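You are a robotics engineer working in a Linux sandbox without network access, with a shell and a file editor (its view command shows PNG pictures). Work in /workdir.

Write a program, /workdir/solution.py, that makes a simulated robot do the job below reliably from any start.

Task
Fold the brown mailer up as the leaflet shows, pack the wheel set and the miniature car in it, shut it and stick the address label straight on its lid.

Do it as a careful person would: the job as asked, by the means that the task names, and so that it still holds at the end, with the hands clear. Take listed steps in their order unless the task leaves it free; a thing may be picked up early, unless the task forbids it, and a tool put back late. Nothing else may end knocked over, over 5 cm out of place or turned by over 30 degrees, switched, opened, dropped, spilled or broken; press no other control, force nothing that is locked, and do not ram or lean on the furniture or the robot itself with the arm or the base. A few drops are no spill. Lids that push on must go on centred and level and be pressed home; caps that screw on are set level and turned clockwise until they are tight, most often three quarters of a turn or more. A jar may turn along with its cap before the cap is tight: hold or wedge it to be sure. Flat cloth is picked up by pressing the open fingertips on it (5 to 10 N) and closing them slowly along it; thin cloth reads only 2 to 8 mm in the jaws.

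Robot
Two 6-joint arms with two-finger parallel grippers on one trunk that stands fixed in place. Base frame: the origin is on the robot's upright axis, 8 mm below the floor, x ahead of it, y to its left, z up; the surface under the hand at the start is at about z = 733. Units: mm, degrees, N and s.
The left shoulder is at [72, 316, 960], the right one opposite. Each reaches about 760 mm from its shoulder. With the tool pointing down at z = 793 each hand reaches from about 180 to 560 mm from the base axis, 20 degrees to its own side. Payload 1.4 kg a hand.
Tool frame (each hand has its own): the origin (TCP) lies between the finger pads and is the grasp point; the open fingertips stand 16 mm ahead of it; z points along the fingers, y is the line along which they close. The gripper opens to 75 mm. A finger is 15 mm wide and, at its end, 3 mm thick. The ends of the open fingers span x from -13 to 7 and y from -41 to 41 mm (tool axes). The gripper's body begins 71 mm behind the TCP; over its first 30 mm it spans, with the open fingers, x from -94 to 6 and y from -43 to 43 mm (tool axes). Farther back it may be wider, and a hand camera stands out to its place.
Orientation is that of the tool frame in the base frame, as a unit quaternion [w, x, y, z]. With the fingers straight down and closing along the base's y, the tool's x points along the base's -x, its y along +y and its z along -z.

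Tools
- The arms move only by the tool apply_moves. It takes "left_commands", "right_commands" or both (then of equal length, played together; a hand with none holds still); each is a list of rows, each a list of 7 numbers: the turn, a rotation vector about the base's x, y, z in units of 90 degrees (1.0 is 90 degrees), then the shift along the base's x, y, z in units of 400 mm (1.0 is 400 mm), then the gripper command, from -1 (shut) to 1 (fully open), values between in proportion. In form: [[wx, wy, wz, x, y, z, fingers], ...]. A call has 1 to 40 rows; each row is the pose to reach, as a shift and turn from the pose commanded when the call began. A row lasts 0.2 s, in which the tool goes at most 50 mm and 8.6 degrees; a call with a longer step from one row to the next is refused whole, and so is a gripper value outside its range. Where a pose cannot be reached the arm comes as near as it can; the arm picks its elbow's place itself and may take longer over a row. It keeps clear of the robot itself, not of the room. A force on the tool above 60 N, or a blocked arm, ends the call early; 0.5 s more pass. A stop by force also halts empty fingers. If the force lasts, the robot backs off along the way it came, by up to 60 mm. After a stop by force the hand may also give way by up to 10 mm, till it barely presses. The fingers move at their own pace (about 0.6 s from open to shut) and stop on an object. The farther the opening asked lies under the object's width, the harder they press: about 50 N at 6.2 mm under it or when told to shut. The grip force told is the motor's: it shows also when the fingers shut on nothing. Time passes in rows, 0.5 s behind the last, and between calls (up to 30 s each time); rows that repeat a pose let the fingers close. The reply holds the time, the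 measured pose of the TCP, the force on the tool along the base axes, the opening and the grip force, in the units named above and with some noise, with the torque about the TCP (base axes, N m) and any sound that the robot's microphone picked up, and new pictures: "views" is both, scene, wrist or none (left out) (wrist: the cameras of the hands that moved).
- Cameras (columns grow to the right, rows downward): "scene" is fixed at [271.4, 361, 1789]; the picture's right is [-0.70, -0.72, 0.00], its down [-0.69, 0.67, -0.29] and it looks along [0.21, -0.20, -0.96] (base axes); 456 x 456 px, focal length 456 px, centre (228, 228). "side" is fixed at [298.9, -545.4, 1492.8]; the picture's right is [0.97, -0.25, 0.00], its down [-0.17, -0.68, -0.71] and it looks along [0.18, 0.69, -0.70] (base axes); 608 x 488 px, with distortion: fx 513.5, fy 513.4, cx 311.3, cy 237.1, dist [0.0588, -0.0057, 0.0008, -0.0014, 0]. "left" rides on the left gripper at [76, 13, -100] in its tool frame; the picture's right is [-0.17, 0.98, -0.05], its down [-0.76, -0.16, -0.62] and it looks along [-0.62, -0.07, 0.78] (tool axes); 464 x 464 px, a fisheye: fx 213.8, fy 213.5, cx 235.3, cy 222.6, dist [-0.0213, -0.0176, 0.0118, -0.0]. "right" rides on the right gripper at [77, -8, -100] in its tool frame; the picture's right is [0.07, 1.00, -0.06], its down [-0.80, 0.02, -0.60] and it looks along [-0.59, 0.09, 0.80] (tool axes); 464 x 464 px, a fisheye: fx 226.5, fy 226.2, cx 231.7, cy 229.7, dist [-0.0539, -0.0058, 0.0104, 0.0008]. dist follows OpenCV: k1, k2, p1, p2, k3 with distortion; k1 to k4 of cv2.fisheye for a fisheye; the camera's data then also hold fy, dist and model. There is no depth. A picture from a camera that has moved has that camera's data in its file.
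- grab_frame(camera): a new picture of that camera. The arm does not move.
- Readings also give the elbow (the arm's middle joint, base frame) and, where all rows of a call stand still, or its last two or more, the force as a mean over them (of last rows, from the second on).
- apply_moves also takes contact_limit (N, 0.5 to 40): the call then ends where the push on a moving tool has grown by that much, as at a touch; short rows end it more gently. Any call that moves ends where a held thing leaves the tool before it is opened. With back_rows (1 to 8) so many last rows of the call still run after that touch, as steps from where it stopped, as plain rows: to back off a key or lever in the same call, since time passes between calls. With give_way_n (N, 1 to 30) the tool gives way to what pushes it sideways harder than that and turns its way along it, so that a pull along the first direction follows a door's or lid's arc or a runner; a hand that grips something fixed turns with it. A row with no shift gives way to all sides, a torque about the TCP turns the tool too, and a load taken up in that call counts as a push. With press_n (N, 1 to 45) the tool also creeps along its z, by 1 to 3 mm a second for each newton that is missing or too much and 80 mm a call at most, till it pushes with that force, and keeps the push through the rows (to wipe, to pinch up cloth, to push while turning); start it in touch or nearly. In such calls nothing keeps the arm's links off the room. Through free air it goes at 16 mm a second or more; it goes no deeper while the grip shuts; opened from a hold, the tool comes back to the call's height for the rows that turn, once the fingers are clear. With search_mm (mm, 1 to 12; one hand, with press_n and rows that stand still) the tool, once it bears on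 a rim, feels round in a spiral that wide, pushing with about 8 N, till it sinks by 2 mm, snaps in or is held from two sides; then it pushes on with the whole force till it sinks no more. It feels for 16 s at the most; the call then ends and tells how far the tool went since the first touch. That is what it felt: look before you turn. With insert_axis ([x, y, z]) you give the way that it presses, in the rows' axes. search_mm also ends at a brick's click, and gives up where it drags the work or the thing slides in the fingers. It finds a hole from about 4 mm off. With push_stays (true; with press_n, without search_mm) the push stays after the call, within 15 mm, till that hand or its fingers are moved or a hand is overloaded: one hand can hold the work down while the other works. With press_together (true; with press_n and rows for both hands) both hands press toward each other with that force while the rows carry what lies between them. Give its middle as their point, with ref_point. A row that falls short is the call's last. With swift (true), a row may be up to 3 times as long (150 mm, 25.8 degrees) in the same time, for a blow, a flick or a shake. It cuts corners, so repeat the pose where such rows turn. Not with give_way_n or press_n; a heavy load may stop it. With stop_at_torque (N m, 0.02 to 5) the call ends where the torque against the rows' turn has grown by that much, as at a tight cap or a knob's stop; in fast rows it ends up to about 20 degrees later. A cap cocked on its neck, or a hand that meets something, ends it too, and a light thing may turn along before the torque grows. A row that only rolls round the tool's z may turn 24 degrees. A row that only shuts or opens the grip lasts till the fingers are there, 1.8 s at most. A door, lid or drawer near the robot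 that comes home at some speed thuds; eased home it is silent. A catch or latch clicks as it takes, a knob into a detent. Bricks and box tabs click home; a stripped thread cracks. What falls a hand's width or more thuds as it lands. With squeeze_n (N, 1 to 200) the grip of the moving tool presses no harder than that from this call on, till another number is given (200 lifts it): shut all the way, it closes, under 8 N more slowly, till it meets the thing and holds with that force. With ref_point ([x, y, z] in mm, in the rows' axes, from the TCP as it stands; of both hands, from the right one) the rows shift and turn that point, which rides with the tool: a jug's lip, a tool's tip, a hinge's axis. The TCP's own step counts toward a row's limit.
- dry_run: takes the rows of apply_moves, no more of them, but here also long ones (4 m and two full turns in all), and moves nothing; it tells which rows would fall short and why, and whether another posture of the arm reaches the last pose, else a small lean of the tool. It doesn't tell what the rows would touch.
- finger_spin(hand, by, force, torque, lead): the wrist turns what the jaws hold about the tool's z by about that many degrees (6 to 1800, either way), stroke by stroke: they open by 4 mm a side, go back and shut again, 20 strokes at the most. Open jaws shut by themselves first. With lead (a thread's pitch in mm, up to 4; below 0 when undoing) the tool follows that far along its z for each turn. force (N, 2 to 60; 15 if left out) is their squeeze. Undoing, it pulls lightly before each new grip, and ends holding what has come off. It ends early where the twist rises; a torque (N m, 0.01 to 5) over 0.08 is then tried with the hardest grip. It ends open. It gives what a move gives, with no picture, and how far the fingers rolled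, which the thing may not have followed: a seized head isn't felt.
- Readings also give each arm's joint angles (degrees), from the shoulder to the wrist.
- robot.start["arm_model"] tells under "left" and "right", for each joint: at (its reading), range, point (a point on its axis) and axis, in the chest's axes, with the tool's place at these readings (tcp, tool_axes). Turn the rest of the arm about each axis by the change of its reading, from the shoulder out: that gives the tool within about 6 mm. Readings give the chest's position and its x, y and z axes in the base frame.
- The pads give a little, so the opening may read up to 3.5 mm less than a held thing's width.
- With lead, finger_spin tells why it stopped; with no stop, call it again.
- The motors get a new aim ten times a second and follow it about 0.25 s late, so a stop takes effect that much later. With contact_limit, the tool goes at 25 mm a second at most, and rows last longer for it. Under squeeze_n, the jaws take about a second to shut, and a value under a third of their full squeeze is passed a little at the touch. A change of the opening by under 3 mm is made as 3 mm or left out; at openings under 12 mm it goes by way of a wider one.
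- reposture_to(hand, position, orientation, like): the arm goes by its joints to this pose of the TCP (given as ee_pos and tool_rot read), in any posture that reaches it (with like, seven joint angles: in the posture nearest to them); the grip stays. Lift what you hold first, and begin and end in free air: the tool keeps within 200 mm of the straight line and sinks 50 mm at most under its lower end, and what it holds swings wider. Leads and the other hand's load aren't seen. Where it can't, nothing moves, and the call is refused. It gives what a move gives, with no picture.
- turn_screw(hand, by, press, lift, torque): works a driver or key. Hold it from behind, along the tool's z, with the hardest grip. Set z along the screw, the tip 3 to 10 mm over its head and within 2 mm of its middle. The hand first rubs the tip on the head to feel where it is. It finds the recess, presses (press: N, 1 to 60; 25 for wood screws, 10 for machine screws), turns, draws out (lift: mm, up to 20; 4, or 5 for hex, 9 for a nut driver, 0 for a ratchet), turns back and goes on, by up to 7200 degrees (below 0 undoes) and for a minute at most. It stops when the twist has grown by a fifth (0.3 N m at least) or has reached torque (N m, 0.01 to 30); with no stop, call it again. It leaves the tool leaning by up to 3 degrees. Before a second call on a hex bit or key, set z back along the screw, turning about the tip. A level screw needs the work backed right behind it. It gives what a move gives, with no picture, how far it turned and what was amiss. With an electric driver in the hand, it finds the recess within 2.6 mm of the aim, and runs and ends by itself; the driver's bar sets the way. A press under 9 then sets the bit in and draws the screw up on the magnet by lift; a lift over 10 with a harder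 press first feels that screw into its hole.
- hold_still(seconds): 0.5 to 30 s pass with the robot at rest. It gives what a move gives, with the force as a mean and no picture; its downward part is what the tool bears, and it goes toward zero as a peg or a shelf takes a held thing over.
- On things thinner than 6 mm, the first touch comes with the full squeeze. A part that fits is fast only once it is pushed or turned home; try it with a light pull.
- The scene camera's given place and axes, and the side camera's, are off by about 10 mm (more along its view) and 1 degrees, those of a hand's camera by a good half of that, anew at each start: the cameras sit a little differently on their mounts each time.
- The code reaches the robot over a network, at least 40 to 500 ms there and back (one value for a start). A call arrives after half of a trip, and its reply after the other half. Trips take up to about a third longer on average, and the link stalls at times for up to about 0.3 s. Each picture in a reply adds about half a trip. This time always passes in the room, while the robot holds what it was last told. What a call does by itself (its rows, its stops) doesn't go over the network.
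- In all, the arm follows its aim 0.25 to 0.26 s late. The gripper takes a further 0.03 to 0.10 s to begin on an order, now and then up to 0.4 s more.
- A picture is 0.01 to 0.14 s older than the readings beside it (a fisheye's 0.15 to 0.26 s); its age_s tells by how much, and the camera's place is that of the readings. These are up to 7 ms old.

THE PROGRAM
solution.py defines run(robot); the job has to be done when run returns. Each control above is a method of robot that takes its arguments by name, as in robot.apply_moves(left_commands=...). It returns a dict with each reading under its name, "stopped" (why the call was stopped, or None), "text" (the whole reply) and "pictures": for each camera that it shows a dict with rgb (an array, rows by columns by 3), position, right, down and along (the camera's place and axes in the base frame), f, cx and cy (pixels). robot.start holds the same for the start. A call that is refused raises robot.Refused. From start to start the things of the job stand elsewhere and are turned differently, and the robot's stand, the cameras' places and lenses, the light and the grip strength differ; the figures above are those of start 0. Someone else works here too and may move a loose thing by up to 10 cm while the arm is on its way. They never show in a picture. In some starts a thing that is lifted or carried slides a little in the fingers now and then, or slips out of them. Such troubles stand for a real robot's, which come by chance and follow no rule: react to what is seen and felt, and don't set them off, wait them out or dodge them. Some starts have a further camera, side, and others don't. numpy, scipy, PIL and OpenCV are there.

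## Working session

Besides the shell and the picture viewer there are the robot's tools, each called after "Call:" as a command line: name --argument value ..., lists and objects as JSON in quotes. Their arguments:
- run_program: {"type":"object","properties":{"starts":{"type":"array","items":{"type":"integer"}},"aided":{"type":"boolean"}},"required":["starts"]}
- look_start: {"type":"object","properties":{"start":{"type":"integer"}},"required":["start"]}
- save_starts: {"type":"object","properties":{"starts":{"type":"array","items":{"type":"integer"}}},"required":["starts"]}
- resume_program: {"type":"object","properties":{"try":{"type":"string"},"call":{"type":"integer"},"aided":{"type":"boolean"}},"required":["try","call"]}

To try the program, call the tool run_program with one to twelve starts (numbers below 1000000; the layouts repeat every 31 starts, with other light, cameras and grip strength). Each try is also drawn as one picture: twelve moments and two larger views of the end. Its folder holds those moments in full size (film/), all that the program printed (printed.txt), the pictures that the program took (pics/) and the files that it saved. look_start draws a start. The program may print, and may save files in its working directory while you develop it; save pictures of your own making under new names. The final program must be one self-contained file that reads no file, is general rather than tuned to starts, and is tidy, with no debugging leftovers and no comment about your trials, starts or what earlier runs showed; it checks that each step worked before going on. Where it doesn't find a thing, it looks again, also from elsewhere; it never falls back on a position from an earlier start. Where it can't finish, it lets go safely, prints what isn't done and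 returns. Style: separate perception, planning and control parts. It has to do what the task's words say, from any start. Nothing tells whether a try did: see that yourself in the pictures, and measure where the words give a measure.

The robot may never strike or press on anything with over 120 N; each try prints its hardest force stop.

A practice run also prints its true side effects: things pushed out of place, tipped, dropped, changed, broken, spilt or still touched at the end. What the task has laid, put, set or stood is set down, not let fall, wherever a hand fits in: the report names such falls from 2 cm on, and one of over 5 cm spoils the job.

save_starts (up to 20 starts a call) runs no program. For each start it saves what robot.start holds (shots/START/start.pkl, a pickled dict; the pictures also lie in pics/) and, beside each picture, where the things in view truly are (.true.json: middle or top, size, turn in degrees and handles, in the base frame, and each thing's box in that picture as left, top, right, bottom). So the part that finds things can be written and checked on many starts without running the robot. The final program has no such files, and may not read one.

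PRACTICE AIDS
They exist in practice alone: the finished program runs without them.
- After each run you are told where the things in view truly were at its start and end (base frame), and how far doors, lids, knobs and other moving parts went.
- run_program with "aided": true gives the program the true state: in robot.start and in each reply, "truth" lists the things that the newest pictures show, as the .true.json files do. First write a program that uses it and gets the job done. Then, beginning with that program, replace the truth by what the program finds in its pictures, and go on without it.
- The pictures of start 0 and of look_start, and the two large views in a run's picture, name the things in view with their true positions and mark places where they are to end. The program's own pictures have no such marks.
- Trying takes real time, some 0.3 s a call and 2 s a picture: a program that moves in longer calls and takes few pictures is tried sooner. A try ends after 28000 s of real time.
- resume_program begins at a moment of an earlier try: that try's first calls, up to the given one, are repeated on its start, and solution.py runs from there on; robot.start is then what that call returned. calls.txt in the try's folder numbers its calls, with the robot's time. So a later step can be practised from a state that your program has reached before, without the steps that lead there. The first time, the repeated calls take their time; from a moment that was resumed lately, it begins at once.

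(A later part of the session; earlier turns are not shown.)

```bash
cd /workdir && ls && ls src && wc -l src/* solution.py && cat mk.sh final.sh exp/g.py
```

```text
__pycache__
cal_off.pkl
exp
final.sh
layouts.pkl
mk.sh
o.sh
o2.sh
old
pics
runs
shots
solution.py
src
src_077
src_079
src_096
src_107
src_114
src_116
src_118
src_120
src_126
src_131
start0
tools
v
10_geometry.py
20_arm.py
30_mailer.py
35_things.py
40_camera.py
42_fit.py
44_track.py
46_site.py
50_paths.py
52_folds.py
54_goods.py
56_stations.py
60_control.py
70_job.py
base0.py
dev.py
kin0.py
   126 src/10_geometry.py
   138 src/20_arm.py
   123 src/30_mailer.py
    44 src/35_things.py
    93 src/40_camera.py
   139 src/42_fit.py
   107 src/44_track.py
   137 src/46_site.py
    71 src/50_paths.py
   324 src/52_folds.py
   161 src/54_goods.py
   198 src/56_stations.py
   219 src/60_control.py
   653 src/70_job.py
    37 src/base0.py
    95 src/dev.py
    33 src/kin0.py
  2533 solution.py
  5231 total
#!/bin/bash
cd /workdir; cat src/[0-9]*.py src/dev.py "$@" > solution.py; python3 tools/lint.py
#!/bin/bash
cd /workdir; cat src/[0-9]*.py > solution.py; python3 tools/lint.py; wc -l solution.py; md5sum solution.py

LONG={'B':'back','F':'front','lid':'lid','flap':'flap'}
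for _n,_s in (('left','l'),('right','r')): LONG.update({_s+'be':_n+' back ear',_s+'fe':_n+' front ear',_s+'O':_n+' outer',_s+'T':_n+' top',_s+'I':_n+' inner',_s+'W':_n+' wing'})
USE_TRUTH=False
class DevJob(Job):
    def __init__(s,robot):
        super().__init__(robot); s.ang={}; s.W=Pose(); s.tb=None; s.nfit=0; s.note()
    def note(s):
        T,a=truth_of(s.robot.moved); s.ang.update(a)
        if 'brown mailer' in T: s.tb=true_box(s.robot.moved); s.tilt=T['brown mailer'].get('tilt',0)
    def play(s,moves,frame=None):
        for m in moves:
            before=dict(s.ang); b=s.tb; super().play([m],frame); s.note(); H=s.arms[m.hand]; R=(frame or s.mailer.pose).R.T
            ch=' '.join('%s=%.0f'%(k,v) for k,v in s.ang.items() if abs(v-before.get(k,0))>=2); e=R@(H.tip.p-H.aim.p)
            if b and (s.tb.gap(b)[0]>6 or s.tb.gap(b)[1]>3 or s.tilt>2) and not (frame and frame.p[0]>100 and s.tb.gap(frame)[0]<12 and s.tilt<3): ch+=' moved%s t%d'%(difference(b,s.tb)[[0,1,5]].round().astype(int),s.tilt)
            t=truth_of(s.robot.moved)[0].get('address label')
            if t and s.verbose and frame and frame.p[2]>s.table_height+50: ch+=' label%s %.0f t%d'%((frame.inverse()@(s.W@t['centre'])).round().astype(int),t['yaw']+s.W.yaw-frame.yaw,t['tilt'])
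            if (ch and s.verbose) or (abs(m.steps[-1].pose.p[0]+15)<.1 and m.steps[-1].push.any() and 40<m.steps[-1].grip<60) or 'moved' in ch or np.abs(e).max()>10: print('   #%d %s%s e%s F%s w%.0f'%(s.robot.n,m.hand[0],m.steps[-1].pose.p.round().astype(int),e.round().astype(int),(-R@H.force).round().astype(int),H.width),ch)
    def calibrate(s,v,d):
        P=super().calibrate(v,d); s.note()
        if s.tb: s.W=s.mailer.pose@s.tb.inverse(); print('blank',s.mailer.pose.p,'%.0f'%s.mailer.pose.yaw,'off',(s.mailer.pose.p-s.tb.p),'%.1f'%s.W.yaw)
        if s.calibration.cost>(100 if s.table else 40): print('cal cost %.0f'%s.calibration.cost)
        if not s.table: s.dump('survey',P,s.mailer)
        return P
    def dump(s,name,P,*more):
        Q=[copy(p) for p in P]
        for p in Q: p.rgb=p.rgb.astype(np.uint8); p.tint=p.light=p.clear=None
        with open(name+'.pkl','wb') as f: _P(f).dump((Q,s.palettes,*more))
    def fit(s,P,expected,ranges):
        s.note(); f=super().fit(P,expected,ranges); true=s.tb and Mailer(s.W@s.tb,{LONG[k]:v for k,v in s.ang.items() if abs(v)>=1 or LONG[k] in expected.angles})
        if true: true.pose.p[2]=s.table_height
        s.dump('fit_%03d'%s.robot.n,P,expected,ranges,true)
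        if not true: print(' #%d fit %.2f'%(s.robot.n,f.agreement),f.mailer.pose.p[:2],'%.0f'%f.mailer.pose.yaw,*['%s=%.0f'%(k,f.mailer.angles[n]) for k,n in LONG.items() if n in ranges]); return f
        d=difference(true.pose,f.mailer.pose)[[0,1,5]]; off={k:f.mailer.angles.get(n,0) for k,n in LONG.items() if n in ranges and abs(f.mailer.angles[n])>5 and abs(f.mailer.angles[n]-s.ang.get(k,0))>4 or k in truth_of(s.robot.moved)[1] and k[1:] not in 'TI' and abs(f.mailer.angles.get(n,0)-s.ang.get(k,0))>8}
        off={k:v for k,v in off.items() if not (k=='flap' and (s.ang.get(k,0)<0 or s.ang.get('lid',0)>80) or k[1:] in('be','fe') and s.ang.get(k[0]+'O',0)>85)}
        if off or np.abs(d).max()>4 or f.agreement<(.6 if expected.angles else .5): print(' #%d fit %.2f'%(s.robot.n,f.agreement),d.round().astype(int),*['%s=%.0f(%.0f)'%(k,v,s.ang.get(k,0)) for k,v in off.items()])
        if USE_TRUTH: f=type('F',(),dict(mailer=Mailer(f.mailer.pose if np.abs(d).max()<3 or not expected.angles else true.pose,true.angles),good=True))
        return f
    def locate_good(s,name):
        g=super().locate_good(name); t=truth_of(s.robot.moved)[0].get(name)
        if t and (np.abs((g.pose.p-s.W@t['centre'])[:2]).max()>6 or abs(wrap(g.pose.yaw-t['yaw'],180))>5): print(' #%d'%s.robot.n,name[:5],g.pose.p[:2].round(),'%.0f'%g.pose.yaw,g.size[:2].round(),*(('err',(g.pose.p-s.W@t['centre'])[:2],'%.0f'%wrap(g.pose.yaw-t['yaw'],180)) if t else ()))
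        return g
    def stroke(s,cage,route):
        s.note(); b=s.tb; super().stroke(cage,route); s.note()
        print(' #%d stroke'%s.robot.n,cage.nooks[LEFT][:2],len(route),route[-1].p[:2].round(),'%.0f'%route[-1].yaw,'->',s.mailer.pose.p[:2].round(),'%.0f'%s.mailer.pose.yaw) if s.mailer.pose.gap(route[-1])[1]>8 else None
    def shut(s):
        if WEAKEN:
            s.bring_to('closing'); s.work_on_lid(tuck_flap_in(s.mailer.lid_lean,s.mailer.angles['flap'],92)+press_lid()); s.play(leave_lid()); s.inspect(HANDS,(0,0,40),{'lid':90,'flap':90}); print('weakened')
        super().shut()
    def survey(s):
        super().survey(); t=s.table; print('table',t.pose.p,'%.0f'%t.pose.yaw,t.depth,'feeder',t.feeder.pose.p[:2],'%.0f'%t.feeder.pose.yaw,'stations',*['%d,%d,%.0f:%.0f'%(*p.p[:2],p.yaw,s.loads[n].cost(p,t)) for n,p in s.stations.items()])
_st=Arms.steer_through
def _steer(self,name,steps,checked):
    mv=self.move; log=[]
    def move(*a,**k):
        r=mv(*a,**k); ang=truth_of(r)[1]; m=truth_of(r)[0].get('brown mailer',{}); log.append('l%.0f f%.0f e%.0f,%.0f p%.1f|'%(*[ang.get(k,0) for k in ('lid','flap')],*(self[name].tip.p-self[name].aim.p)[::2],self[name].step.push[0])); return r
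    self.move=move
    try: _st(self,name,steps,checked)
    finally: del self.move; print('   #%d tuck'%self.robot.n,*log)
Arms.steer_through=_steer
_fl=fit_label
def fit_label(p,pose):
    l=_fl(p,pose); print('label',p.hand[0],l and difference(pose,l)[[0,1,5]]); return l
LAST=None
WEAKEN=False
VERBOSE=''.split()
HOLDS=lambda: {**{k:v for k,v in globals().items() if k.startswith(('HOLD_','GRIP_')) and isinstance(v,list)},**HOLD_BY_FRONT_WALL,**{'flat'+k:v for k,v in HOLD_BY_FLAT_END.items()}}
@harness
def run(robot):
    name,J=restore(robot); J=J or DevJob(robot); names=[f.__name__ for f in Job.STEPS]
    if name: J.pinch=getattr(J,'pinch',None); J.hold=HOLDS().get(J.hold_name)
    if name=='survey' or name and not getattr(J,'quarter_turn',None): J.plan()
    for n in names[names.index(name)+1 if name else 0:]:
        J.verbose=n in VERBOSE; J.do(getattr(type(J),n)); J.hold_name=next((k for k,v in HOLDS().items() if v is J.hold),None); checkpoint(robot,n,J)
        if n==LAST: return
    J.come_clear()
```

```bash
cd /workdir && cat src/50_paths.py src/46_site.py
```

```text
# =====================================================================================================
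# Planning: poses and paths of the fingertips
# =====================================================================================================

FAST, BRISK, SLOW, CREEP = 200.0, 100.0, 45.0, 20.0
FULL_SQUEEZE = 200


class Step:
    """A waypoint: pose of the fingertips, opening (None keeps it), and a force to exert with a point of the hand."""

    def __init__(self, pose, grip=None, push=(0, 0, 0), contact=(0, 0, 0)):
        self.pose, self.grip, self.push, self.contact = pose, grip, vec(*push), vec(*contact)

    def toward(self, other, share):
        return Step(self.pose.toward(other.pose, share), self.grip + share * (other.grip - self.grip),
                    self.push + share * (other.push - self.push), self.contact + share * (other.contact - self.contact))

    def within(self, frame):
        return Step(frame @ self.pose, self.grip, frame.R @ self.push, self.contact)


class Move:
    """Steps or poses for one hand in one go, then `rest` rows at rest.

    With `snap` the new opening is asked for at once; with `firm` the push is raised where the fingers stay behind;
    over the first `steered` steps it is corrected so that they keep to their path.
    """

    def __init__(self, hand, steps, speed=SLOW, rest=0, snap=False, firm=False, steered=0, **options):
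        self.hand, self.steps = hand, [step if isinstance(step, Step) else Step(step) for step in steps]
        self.firm, self.steered, self.options = firm, steered, dict(options, speed=speed, rest=rest, snap=snap)


def pointing(tip, camera, lean=(0, 0)):
    """Fingers down at a point, the camera on the given side, the hand leaning by so many degrees along x and y."""
    side = unit((camera[0], camera[1], 0))
    return Pose(tip, turn(np.cross(Z, (lean[0], lean[1], 0))) @ np.array([side, np.cross(side, Z), -Z]).T)


def viewing(arm, target, distance, camera, lean):
    """A pose from which the camera sees the target past the fingers; a stretched arm is avoided, as its readings are less true."""
    def ease(pose):
        return min(arm.reserves(pose).min(), JOINT_RESERVE + 1), min(arm.true_joints(pose)[2], 2 * STRETCHED_ELBOW)

    homeward = unit((arm_foot(arm.hand) - target)[:2])
    poses = []
    for extra in sorted(range(-44, 50, 4), key=abs):
        pose = pointing(target, unit(camera[:2]) + max(extra, 0) / 80 * homeward, vec(*lean[:2]) + extra * homeward)
        back = distance + 1.5 * max(extra, 0)
        poses.append(Pose(pose @ (0.25 * back - 47, 0, -back), pose.R))
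    return max(poses, key=ease)


def resting(hand, table_height):
    return pointing((230, 500 * SIDE[hand], table_height + 250), (-1, -0.5 * SIDE[hand]))


FIRST_VIEWS = ((0, 25, 0), (75, 15, 15), (60, -10, 35), (0, 10, 40), (-80, 5, 25), (-70, 35, 0), (-10, 10, -12))
WORKING_VIEWS = ((0, 0, 0), (80, 20, 15), (75, -15, 15), (70, 0, 48), (0, 0, 45), (10, 32, 40), (-90, 0, 25), (-80, 45, 0),
                 (0, 45, 0), (0, 20, -15))


def calibration_views(arm, blank, views, distance):
    """Views of the blank; each is given as the camera's turn inward and the lean toward the robot and outward."""
    side, target = SIDE[arm.hand], blank.pose @ (0, 55, 0)
    axes = turn((bearing(target - arm_foot(arm.hand)) + 38 * side) * Z)
    return [viewing(arm, target, distance, axes @ (-cos(roll), -side * sin(roll), 0), axes @ (-back, side * out, 0))
            for roll, back, out in views]


# =====================================================================================================
# Perception: the table, the label feeder and the goods
# =====================================================================================================

def top_view(pictures, palettes, grid):
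    """Tint and light against the table's at the points of a level grid, as most pictures show them; nan where none does."""
    layers = []
    for picture in pictures:
        palette, pixels = palettes[picture.hand], picture.project(grid)
        layer = sample(np.dstack([picture.tint - palette.table, picture.light - palette.table_light(picture)]), pixels)
        layers.append(np.ma.masked_array(layer, np.repeat(sample(picture.clear, pixels)[..., None] < 0.99, 3, axis=2)))
    return np.ma.median(np.ma.stack(layers), axis=0).filled(np.nan)


def edge_strengths(view):
    """For each row of a top view, how clearly the colour changes across it all along."""
    change = np.linalg.norm(view[4:] + view[3:-1] - view[1:-3] - view[:-4], axis=2) / 2
    strengths = np.nansum(ramp(change, 0.03, 0.18), axis=1) / np.maximum(np.isfinite(change).sum(axis=1), 0.7 * view.shape[1])
    return np.pad(strengths, 2)


def first_edge(strengths, step):
    """Distance to the first clear edge, or to the end if none shows."""
    strengths = np.r_[strengths, 0.25]
    first = np.argmax(strengths >= 0.7 * strengths.max())
    return step * (first + np.argmax(cv2.blur(strengths[:, None], (1, 3))[first:first + 3]))


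def find_table(pictures, palettes, blank, feeder):
    """The near edge, the left edge and the foot of the leaflet are the first long lines round the blank."""
    step, middle, found = 4.0, 170, []
    grid = level_grid(level_pose(*blank.pose.p, 0), middle * step, middle * step, step)
    view = top_view(pictures, palettes, grid)
    view[(cKDTree(np.vstack(blank.rims())).query(grid, distance_upper_bound=20)[0] < 20) | (grid[..., 0] < BODY[0][1][0] + 28)] = np.nan
    for yaw in np.arange(-30, 30.1, 1.0):
        turned = cv2.warpAffine(view, cv2.getRotationMatrix2D((middle, middle), -yaw, 1), view.shape[:2], flags=cv2.INTER_NEAREST)
        edges = [edge_strengths(strip) for strip in (turned[middle:middle - 90:-1, middle - 110:middle + 100],
                                                     turned[middle:middle + 130, middle - 45:middle + 45],
                                                     turned[middle - 20:middle + 60, middle:].swapaxes(0, 1))]
        found.append((sum(cv2.blur(edge[:, None], (1, 3)).max() for edge in edges), yaw, [first_edge(edge, step) for edge in edges]))
    _, yaw, (near, far, left) = max(found)
    return Table(level_pose(*blank.pose.p, yaw) @ Pose((-near, left, 0)), near + far, feeder)


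def rectangle(frame, size, half, step):
    """A template that is one inside a rectangle."""
    local = frame.inverse() @ level_grid(Pose(), half, half, step)
    return np.prod(ramp(np.abs(local[..., :2]) - np.array(size[:2]) / 2, step / 2, -step / 2), axis=2)


def search_feeder(pictures, palettes, near, radius):
    """The feeder, a dark square with the light label over its front edge, and how well that shape fits (1 at best)."""
    step = 4.0
    grid = level_grid(level_pose(near[0], near[1], near[2] + FEEDER_SIZE[2], 0), radius, radius, step)
    view = top_view(pictures, palettes, grid)
    brown = ramp(view[..., :2].sum(axis=2), 0.1, 0.3) * ramp(view[..., 2], -0.1, -0.3)
    dark = np.nan_to_num((2 * ramp(view[..., 2], -0.3, -0.8) - 1) * (1 - brown))

    def template_at(yaw):
        frame = level_pose(0, 0, 0, yaw)
        label = rectangle(frame @ Pose(LABEL_ON_FEEDER), LABEL_SIZE, 112, step)
        return (1 - label) * (2 * rectangle(frame, FEEDER_SIZE, 112, step) - rectangle(frame, FEEDER_SIZE + 20, 112, step)) - 2 * label

    score, cell, yaw = best_match(dark, template_at, range(-165, -14, 3))
    return Block(level_pose(*grid[cell][:2], near[2], yaw), FEEDER_SIZE), score / np.abs(template_at(yaw)).sum()


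def fit_label(picture, guess):
    """The label's pose near a guess and in the same plane; None if too little of its outline shows.

    At first each point of the outline counts alike, so that the stark edge of a finger or of the bar code doesn't outweigh the rest.
    """
    corners = np.array([(x, y, 0) for x, y in ((-1, -1), (1, -1), (1, 1), (-1, 1))]) * (*LABEL_SIZE / 2, 0)
    _, outline, tangents = trace(corners)
    paper = cv2.morphologyEx(cv2.GaussianBlur(picture.rgb[..., 2], (0, 0), 0.7), cv2.MORPH_CLOSE, np.ones((5, 5)))

    def across(trial, gap):
        return picture.at(paper, trial @ (outline + gap * np.cross(tangents, Z) * vec(-1, 1)[:, None, None]))

    def share_shown(trial):
        inside, outside = across(trial, 2.5) + 1
        return np.mean(ramp(outside / inside, 0.9, 0.75))

    trials = product(range(-15, 16, 3), range(-27, 22, 3), range(-9, 10, 3))
    pose = max((guess @ level_pose(x, y, 0, yaw) for x, y, yaw in trials), key=share_shown)
    changes = [vec(x, y, 0, 0, 0, yaw) for x, y, yaw in product((-1, 0, 1), repeat=3)]
    for step in (1.5, 1.5, 0.75, 0.75, 0.35, 0.35):
        pose = max((nudged(pose, step * change) for change in changes), key=lambda trial: np.sum((1, -1) @ across(trial, 1 + step)))
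    return pose if share_shown(pose) > 0.55 else None


def find_good(name, picture, palette, table, near, radius):
    """The blue wheel set or the red car, if this picture shows it whole within a radius of a point; else None."""
    step = 1.5
    grid = level_grid(level_pose(near[0], near[1], near[2] + 0.7 * GOODS_HEIGHT, 0), radius, radius, step)
    seen = (picture.at(picture.clear, grid) > 0.99) & (table.margin(grid) > -25) & (table.feeder.distance(grid) > 30)
    tint = picture.at(picture.tint - palette.table, grid)
    bare = seen & (np.abs(tint).max(axis=2) < 0.14)
    colour = seen * good_colour(name, tint - (np.median(tint[bare], axis=0) if bare.any() else 0), palette)
    inner = cv2.erode(seen.astype(np.uint8), np.ones((5, 5)), borderValue=0)
    for level in (0.5, 0.8, 1.1, 1.4):
        found = [(np.percentile(colour[good.distance(grid) < 0], 75), good) for good in good_sized_patches(colour > level, inner, grid, near[2])]
        strength, good = max(found, key=lambda entry: entry[0], default=(0, None))
        if strength > level + 0.3:
            return good
    return None


def good_sized_patches(mask, inner, grid, table_height):
    """Blocks for the patches of a top view that have about a good's size and lie wholly in its inner part; glints are bridged."""
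    mask = cv2.morphologyEx(cv2.medianBlur(mask.astype(np.uint8), 3), cv2.MORPH_CLOSE, cv2.getStructuringElement(cv2.MORPH_ELLIPSE, (25, 25)))
    for outline in cv2.findContours(cv2.medianBlur(mask, 5), cv2.RETR_EXTERNAL, cv2.CHAIN_APPROX_NONE)[0]:
        columns, rows = outline[:, 0].T
        middle, (length, width), yaw = cv2.minAreaRect(grid[rows, columns, :2].astype(np.float32))
        if length < width:
            length, width, yaw = width, length, yaw + 90
        if 50 < length < 110 and 16 < width < 75 and inner[rows, columns].all():
            yield Block(level_pose(*middle, table_height, yaw), (length, width, GOODS_HEIGHT))


def find_inside(name, picture, palette, mailer):
    """Where along the box a good's colour shows over its floor, or None."""
    step = 2.0
    grid = level_grid(Pose(GOODS_HEIGHT * Z), HALF_LENGTH - 8, HALF_DEPTH, step)
    colour = good_colour(name, picture.at(picture.tint - palette.table, mailer.pose @ grid), palette)
    shown = grid[colour * picture.at(picture.clear, mailer.pose @ grid) > 0.8]
    return shown[:, 0].mean() if len(shown) * step ** 2 > 300 else None


def good_colour(name, tint, palette):
    """How strongly tints, given against the table's, show a good's colour: one is typical, a half is its outline."""
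    red, yellow = np.moveaxis(tint, 2, 0)
    if name == WHEEL_SET:
        return np.minimum(-red / 0.12, -(red + yellow) / 0.46)
    return (red - (palette.card - palette.table)[0]) / 0.5
```

```bash
cd /workdir && sed -n 1,330p src/70_job.py
```

```text
# =====================================================================================================
# The job: looking and moving
# =====================================================================================================

class Worker:
    """Knows the arms and what has been seen so far; looks at things and plays moves."""

    def __init__(self, robot):
        self.robot, self.arms = robot, Arms(robot)
        self.calibration, self.palettes = Calibration(), {}
        self.mailer, self.table, self.goods = None, None, {}
        self.hold, self.pinch = None, None

    @property
    def table_height(self):
        return self.mailer.pose.p[2] if self.mailer else USUAL_TABLE_HEIGHT

    def play(self, moves, frame=None):
        for move in moves:
            steps = [step.within(frame or self.mailer.pose) for step in move.steps]
            if move.firm:
                self.arms.push_through(move.hand, steps)
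            elif move.steered:
                self.arms.steer_through(move.hand, steps, move.steered)
            else:
                self.arms.move({move.hand: steps}, **move.options)
            if self.arms[move.hand].tip.gap(self.arms[move.hand].aim)[0] > (40 if move.steps[-1].push.any() else 25):
                raise Mishap('the %s hand did not get to its place' % move.hand)

    def retire(self, *hands):
        self.arms.move({hand: [Step(resting(hand, self.table_height), 0)] for hand in hands}, FAST)

    def let_go(self, hand, height=95, grip=None):
        """Eases off, opens to the given width and rises to that height over the table."""
        pose = self.arms[hand].aim
        self.arms.move({hand: [pose, Step(pose, grip)]}, SLOW, rest=2 if grip else 0, squeeze_n=FULL_SQUEEZE)
        if pose.p[2] < self.table_height + height:
            self.arms.move({hand: [Pose((*pose.p[:2], self.table_height + height), pose.R)]}, BRISK)

    def take_hold(self, moves):
        """Holds the mailer in this way, unless it is held so already."""
        if self.hold is not moves:
            self.release_hold()
            self.play(moves)
            self.hold = moves

    def release_hold(self, height=95):
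        """The hand opens, as shut fingers may cling to the card; one that grips leaves the way it came, one that presses rises."""
        hold, self.hold = self.hold, None
        if hold and any('squeeze_n' in move.options for move in hold):
            hand, way_in = hold[0].hand, hold[0].steps + hold[1].steps
            self.let_go(hand, 0, way_in[0].grip)
            self.play([Move(hand, way_in[::-1], BRISK)], self.arms[hand].aim @ way_in[-1].pose.inverse())
        elif hold:
            self.let_go(hold[0].hand, height, max(hold[0].steps[0].grip or 0, 12))
        if hold and height > 90:
            self.arms.settle(hold[0].hand)

    @staticmethod
    def tries(complaint, count=3):
        yield from range(count)
        raise Failure(complaint)

    @contextmanager
    def guarded(self):
        """After a mishap both hands come clear, so that the step can be looked at and tried again."""
        try:
            yield
        except Mishap as mishap:
            print('Backing off:', mishap)
            self.come_clear()

    def come_clear(self):
        """Both hands stop pushing where they are, open, rise (over the lid, if they are near it) and retire."""
        holder = self.hold[0].hand if self.hold else RIGHT
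        with suppress(Mishap):
            self.arms.move({hand: [self.arms[hand].tip] for hand in HANDS}, SLOW)
        for least_height in (120, 120, 0):
            for hand in (OTHER[holder], holder):
                with suppress(Mishap):
                    if hand == holder:
                        self.release_hold(0)
                with suppress(Mishap):
                    self.rise_clear(hand)
                with suppress(Mishap):
                    if self.arms[hand].tip.p[2] > self.table_height + least_height:
                        self.retire(hand)
                        self.arms.settle(hand)
            if all(self.arms[hand].tip.gap(resting(hand, self.table_height))[0] < 30 for hand in HANDS):
                return

    def rise_clear(self, hand):
        near_lid = self.mailer and self.mailer.angles.get('back', 0) > 30 and self.mailer.pose.gap(self.arms[hand].tip)[0] < 280
        has_label = hand == RIGHT and self.pinch
        self.let_go(hand, 250 if near_lid else 130, None if has_label else min(OPEN, self.arms[hand].width + 25))

    def look(self, views):
        """Takes the hands to these poses and gives their pictures."""
        if any(self.arms[hand].in_doubt for hand in views):
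            self.arms.move({hand: [pose] for hand, pose in views.items()}, FAST)
            for hand in views:
                self.arms.settle(hand)
        reply = self.arms.move({hand: [Step(pose, 0)] for hand, pose in views.items()}, FAST, rest=4, views='wrist')
        return [self.picture(hand, reply) for hand in views]

    def picture(self, hand, reply=None):
        if not reply or hand not in reply['pictures']:
            reply = self.robot.grab_frame(camera=hand)
        return Picture(reply['pictures'][hand], self.arms[hand])

    def look_down_at(self, hand, target, distance, lean=15):
        homeward = unit((arm_foot(hand) - target)[:2])
        return self.look({hand: viewing(self.arms[hand].errors, target, distance, homeward, -lean * homeward)})[0]

    def inspect(self, hands, target, expected=None, spread=25):
        """Measures the mailer anew; the panels in `expected` have been bent to about these angles."""
        expected = expected or {}
        before = {name: int(self.mailer.angles.get(name, 0)) for name in expected}
        ranges = {name: (min(before[name], angle - spread), max(before[name], angle + spread)) for name, angle in expected.items()}
        leans = ((-18, 28), (4, 46)) if expected else ((-15, 28),)
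        guess, fits = self.mailer.folded(expected), []
        for attempt in self.tries('the mailer could not be made out', 4):
            pictures = []
            for ahead, aside in leans:
                pictures += self.look({hand: viewing(self.arms[hand].errors, guess.pose @ target, 210 + 20 * attempt, -X,
                                                     (ahead - 6 * attempt, (aside - 4 * attempt) * SIDE[hand])) for hand in hands})
            fits.append(self.fit(pictures, guess, ranges))
            best = max(fits, key=lambda fit: fit.agreement)
            if best.good and (best.agreement > 0.62 - 0.06 * attempt or not guess.angles):
                self.mailer = best.mailer
                return self.mailer.angles
            guess = Mailer(best.mailer.pose, guess.angles)

    def fit(self, pictures, expected, ranges):
        return MailerFit(pictures, self.palettes, self.table, expected, ranges)

    def sight_blank(self, picture):
        """A sighting of the flat blank, near where it is thought to be or else anywhere; None if it doesn't show."""
        for search in (False, True) if picture.hand in self.palettes else (True,):
            blank = search_blank(picture, self.table_height) if search else self.mailer
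            palette = self.palettes.get(picture.hand) or Palette(picture, blank)
            sighting = Sighting(picture, palette, blank)
            if sighting.good:
                self.palettes[picture.hand], self.mailer = palette, blank
                return sighting
        return None

    def find_blank(self):
        for hand, x, y in ((RIGHT, 440, 20), (LEFT, 460, 180), (RIGHT, 420, -160), (LEFT, 560, 60)):
            self.retire(OTHER[hand])
            if self.sight_blank(self.look_down_at(hand, vec(x, y, self.table_height), 300)):
                return
        raise Failure('the flat mailer was not found')

    def calibrate(self, views, distance):
        """Looks at the flat blank from many sides; this tells the errors of the arms and where it lies."""
        for _ in self.tries('the pictures of the flat mailer do not agree'):
            pictures, sightings = [], []
            for hand in (RIGHT, LEFT):
                self.retire(OTHER[hand])
                for view in calibration_views(self.arms[hand].errors, self.mailer, views, distance):
                    with self.guarded():
                        pictures += self.look({hand: view})
                        sightings.append(self.sight_blank(pictures[-1]))
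            shift = self.calibration.add(self.mailer.pose, [sighting for sighting in sightings if sighting])
            if shift:
                break
            self.find_blank()
        self.mailer = Mailer(self.calibration.places[-1])
        for hand in HANDS:
            self.arms[hand].recalibrate(self.calibration.errors[hand])
        for picture in pictures:
            picture.pose = picture.posture.camera_pose(self.calibration.errors[picture.hand])
        for thing in [self.table, self.table.feeder, *self.goods.values()] if self.table else ():
            thing.pose = shift @ thing.pose
        return pictures

    def locate_feeder(self, near):
        for attempt in self.tries('the label feeder was not found', 4):
            spot = near + ((0, 0, 0), (0, 0, 0), (80, -120, 0), (-60, -150, 0))[attempt]
            picture = self.look_down_at(RIGHT, spot + FEEDER_SIZE[2] * Z, 200 if attempt else 170)
            feeder, score = search_feeder([picture], self.palettes, spot, 260)
            if score > 0.45:
                return feeder

    def locate_label(self):
        """The label on the feeder, or None."""
        for distance in (90, 120, 150):
            if not self.pinch:
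                self.table.feeder = self.locate_feeder(self.table.feeder.pose.p)
            guess = self.table.feeder.pose @ Pose(LABEL_ON_FEEDER)
            label = fit_label(self.look_down_at(RIGHT, guess.p, distance, 0), guess)
            if label:
                return label
        return None

    def sight_label(self, expected):
        """The label against its place on the lid, or None; seen from over the middle, a bend doesn't seem a skew."""
        for view in islice((view for view in LABEL_VIEWS if self.arms.can_reach(LEFT, self.mailer.pose @ view)), 3):
            picture, = self.look({LEFT: self.mailer.pose @ view})
            fit = self.fit([picture], self.mailer, {})
            place = (fit.mailer if fit.good else self.mailer).pose @ LABEL_PLACE
            label = fit_label(picture, place @ expected)
            if label:
                return place.inverse() @ label
        return None

    def locate_good(self, name):
        """Looks closely at where a good was last seen, and round the left of the table if it isn't there."""
        spots = [self.table.pose @ spot for spot in ((130, -150, 0), (360, -150, 0), (130, -400, 0), (360, -400, 0), (40, -250, 0), (200, -600, 0))]
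        spots = ([self.goods[name].pose.p] if name in self.goods else []) + spots
        for _ in self.tries('the %s was not found' % name, len(spots)):
            spot = spots.pop(0)
            height = 280 if np.linalg.norm(spot - self.mailer.pose.p) < 240 and self.mailer.angles else 170
            good = find_good(name, self.look_down_at(LEFT, spot, height), self.palettes[LEFT], self.table, spot, 250)
            if good:
                self.goods[name] = good
                if np.linalg.norm(good.pose.p - spot) < 60:
                    return good
                spots.insert(0, good.pose.p)


# =====================================================================================================
# The job: its steps
# =====================================================================================================

class Job(Worker):
    def __init__(self, robot):
        super().__init__(robot)
        self.loads, self.stations, self.quarter_turn = {}, {}, []

    def survey(self):
        self.find_blank()
        pictures = self.calibrate(FIRST_VIEWS, 250)
        pictures.append(self.look_down_at(LEFT, self.mailer.pose.p + (40, 300, 0), 260))
        feeder = self.locate_feeder(search_feeder(pictures, self.palettes, self.mailer.pose.p + (60, -350, 0), 320)[0].pose.p)
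        self.table = find_table(pictures, self.palettes, self.mailer, feeder)
        self.plan()
        for name in PACKING_PLACES:
            for picture in pictures[::-1]:
                good = find_good(name, picture, self.palettes[picture.hand], self.table, self.table.pose @ (230, -250, 0), 330)
                if good:
                    self.goods[name] = good
                    break
            else:
                self.locate_good(name)

    def plan(self):
        places = [level_pose(x, y, self.table_height, yaw) @ LABEL_PLACE for x, y, yaw in ((430, 80, FACING), (460, 140, FACING + 10))]
        self.loads = workloads(plan_pinch(self.arms[RIGHT].errors, self.table.feeder.pose @ Pose(LABEL_ON_FEEDER), places))
        self.stations = plan_stations(self.loads, self.table)
        self.quarter_turn = plan_turn(Mailer(self.stations['long walls'], WALLS_UP), self.stations['right ears'], self.table)

    def others(self, name):
        return [good for other, good in self.goods.items() if other != name]

    def pick_up(self, name):
        """Takes a good in the left hand and lifts it a little."""
        reserve, blocked = JOINT_RESERVE, []
        for _ in self.tries('the %s could not be picked up' % name, 8):
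            good = self.locate_good(name)
            box = [Block(self.mailer.pose @ part.pose, part.size) for part in OPEN_BOX if 'back' in self.mailer.angles]
            grasp = plan_grasp(self.arms[LEFT].errors, good, self.others(name) + box + [self.table.crate], reserve, blocked)
            with self.guarded():
                if not grasp:
                    self.play(rake(good), Pose())
                    continue
                blocked.append(grasp.pose)
                self.play(straddle_good(grasp), Pose())
                if self.arms[LEFT].tip.p[2] > grasp.pose.p[2] + 7:
                    raise Mishap('the hand came down on something')
                blocked.pop()
                self.play(grip_good(grasp), Pose())
                if self.arms[LEFT].width > 0.5 * good.size[1]:
                    self.arms.move({LEFT: [grasp.pose.shifted(15 * Z)]}, SLOW, carrying=True)
                    return grasp
                self.let_go(LEFT, grip=grasp.opening)
            reserve += 1

    def carry(self, grasp, path, goal):
        """Carries the held good along a path and sets it down; where the way is barred, it is put back."""
        hand = self.arms[LEFT]
        try:
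            self.play(lower_good(path, goal), Pose())
        except Mishap as mishap:
            if hand.width < 10 or 'left the tool' in str(mishap):
                raise
            passed, goal = path[:np.argmin([hand.tip.gap(pose)[0] for pose in path])], grasp.pose
            aloft = Pose((*hand.tip.p[:2], self.table_height + 100), hand.tip.R)
            self.play(lower_good([aloft, *passed[::-1], goal.shifted(20 * Z)], goal), Pose())
        for _ in self.tries('a good clings to the fingers', 4):
            self.play(leave_good(goal, hand.width), Pose())
            if hand.width < 10:
                return self.let_go(LEFT)
            self.play(lower_good([goal.shifted(20 * Z)], goal), Pose())

    def swept(self, route=()):
        """Where on the table the mailer or a hand will pass, or a good would be out of reach behind the lid."""
        hulls = [self.stations[name] @ load.hull[load.hull[:, 2] < 35] for name, load in self.loads.items()]
        hulls += [pose @ (scale * FLAT_OUTLINE) for pose in route for scale in (1, 0.4)]
        hulls += [pose @ FLAT_OUTLINE[np.abs(FLAT_OUTLINE[:, 1]) < 60] for pose in self.quarter_turn]
        return cKDTree(np.vstack(hulls + [behind_the_lid(self.stations['packing'])])[:, :2])

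    def parked(self, name, swept, grasp=None):
        return plan_parking(self.arms[LEFT].errors, self.goods[name], self.others(name), swept, self.table, grasp)

    def park(self, name, grasp, swept):
        parked = self.parked(name, swept, grasp)
        with self.guarded():
            self.carry(grasp, [pose.shifted(28 * Z) for pose in (grasp.pose, parked.pose @ grasp.hold)], parked.pose @ grasp.hold)
            self.goods[name] = parked

    def clear_the_way(self, route):
        """Sets aside the goods that lie in the way, if there is a better place for them."""
        def room(good):
            return swept.query(good.footprint()[:, :2])[0].min()

        swept = self.swept(route)
        for _ in range(4):
            blocking = [name for name, good in self.goods.items() if room(good) < min(14, room(self.parked(name, swept)) - 8)]
            if not blocking:
                return
            name = min(blocking, key=lambda name: np.linalg.norm(self.goods[name].pose.p - arm_foot(LEFT)))
            self.retire(RIGHT)
            self.park(name, self.pick_up(name), swept)
            self.locate_good(name)

    def is_at(self, station, lenience):
```

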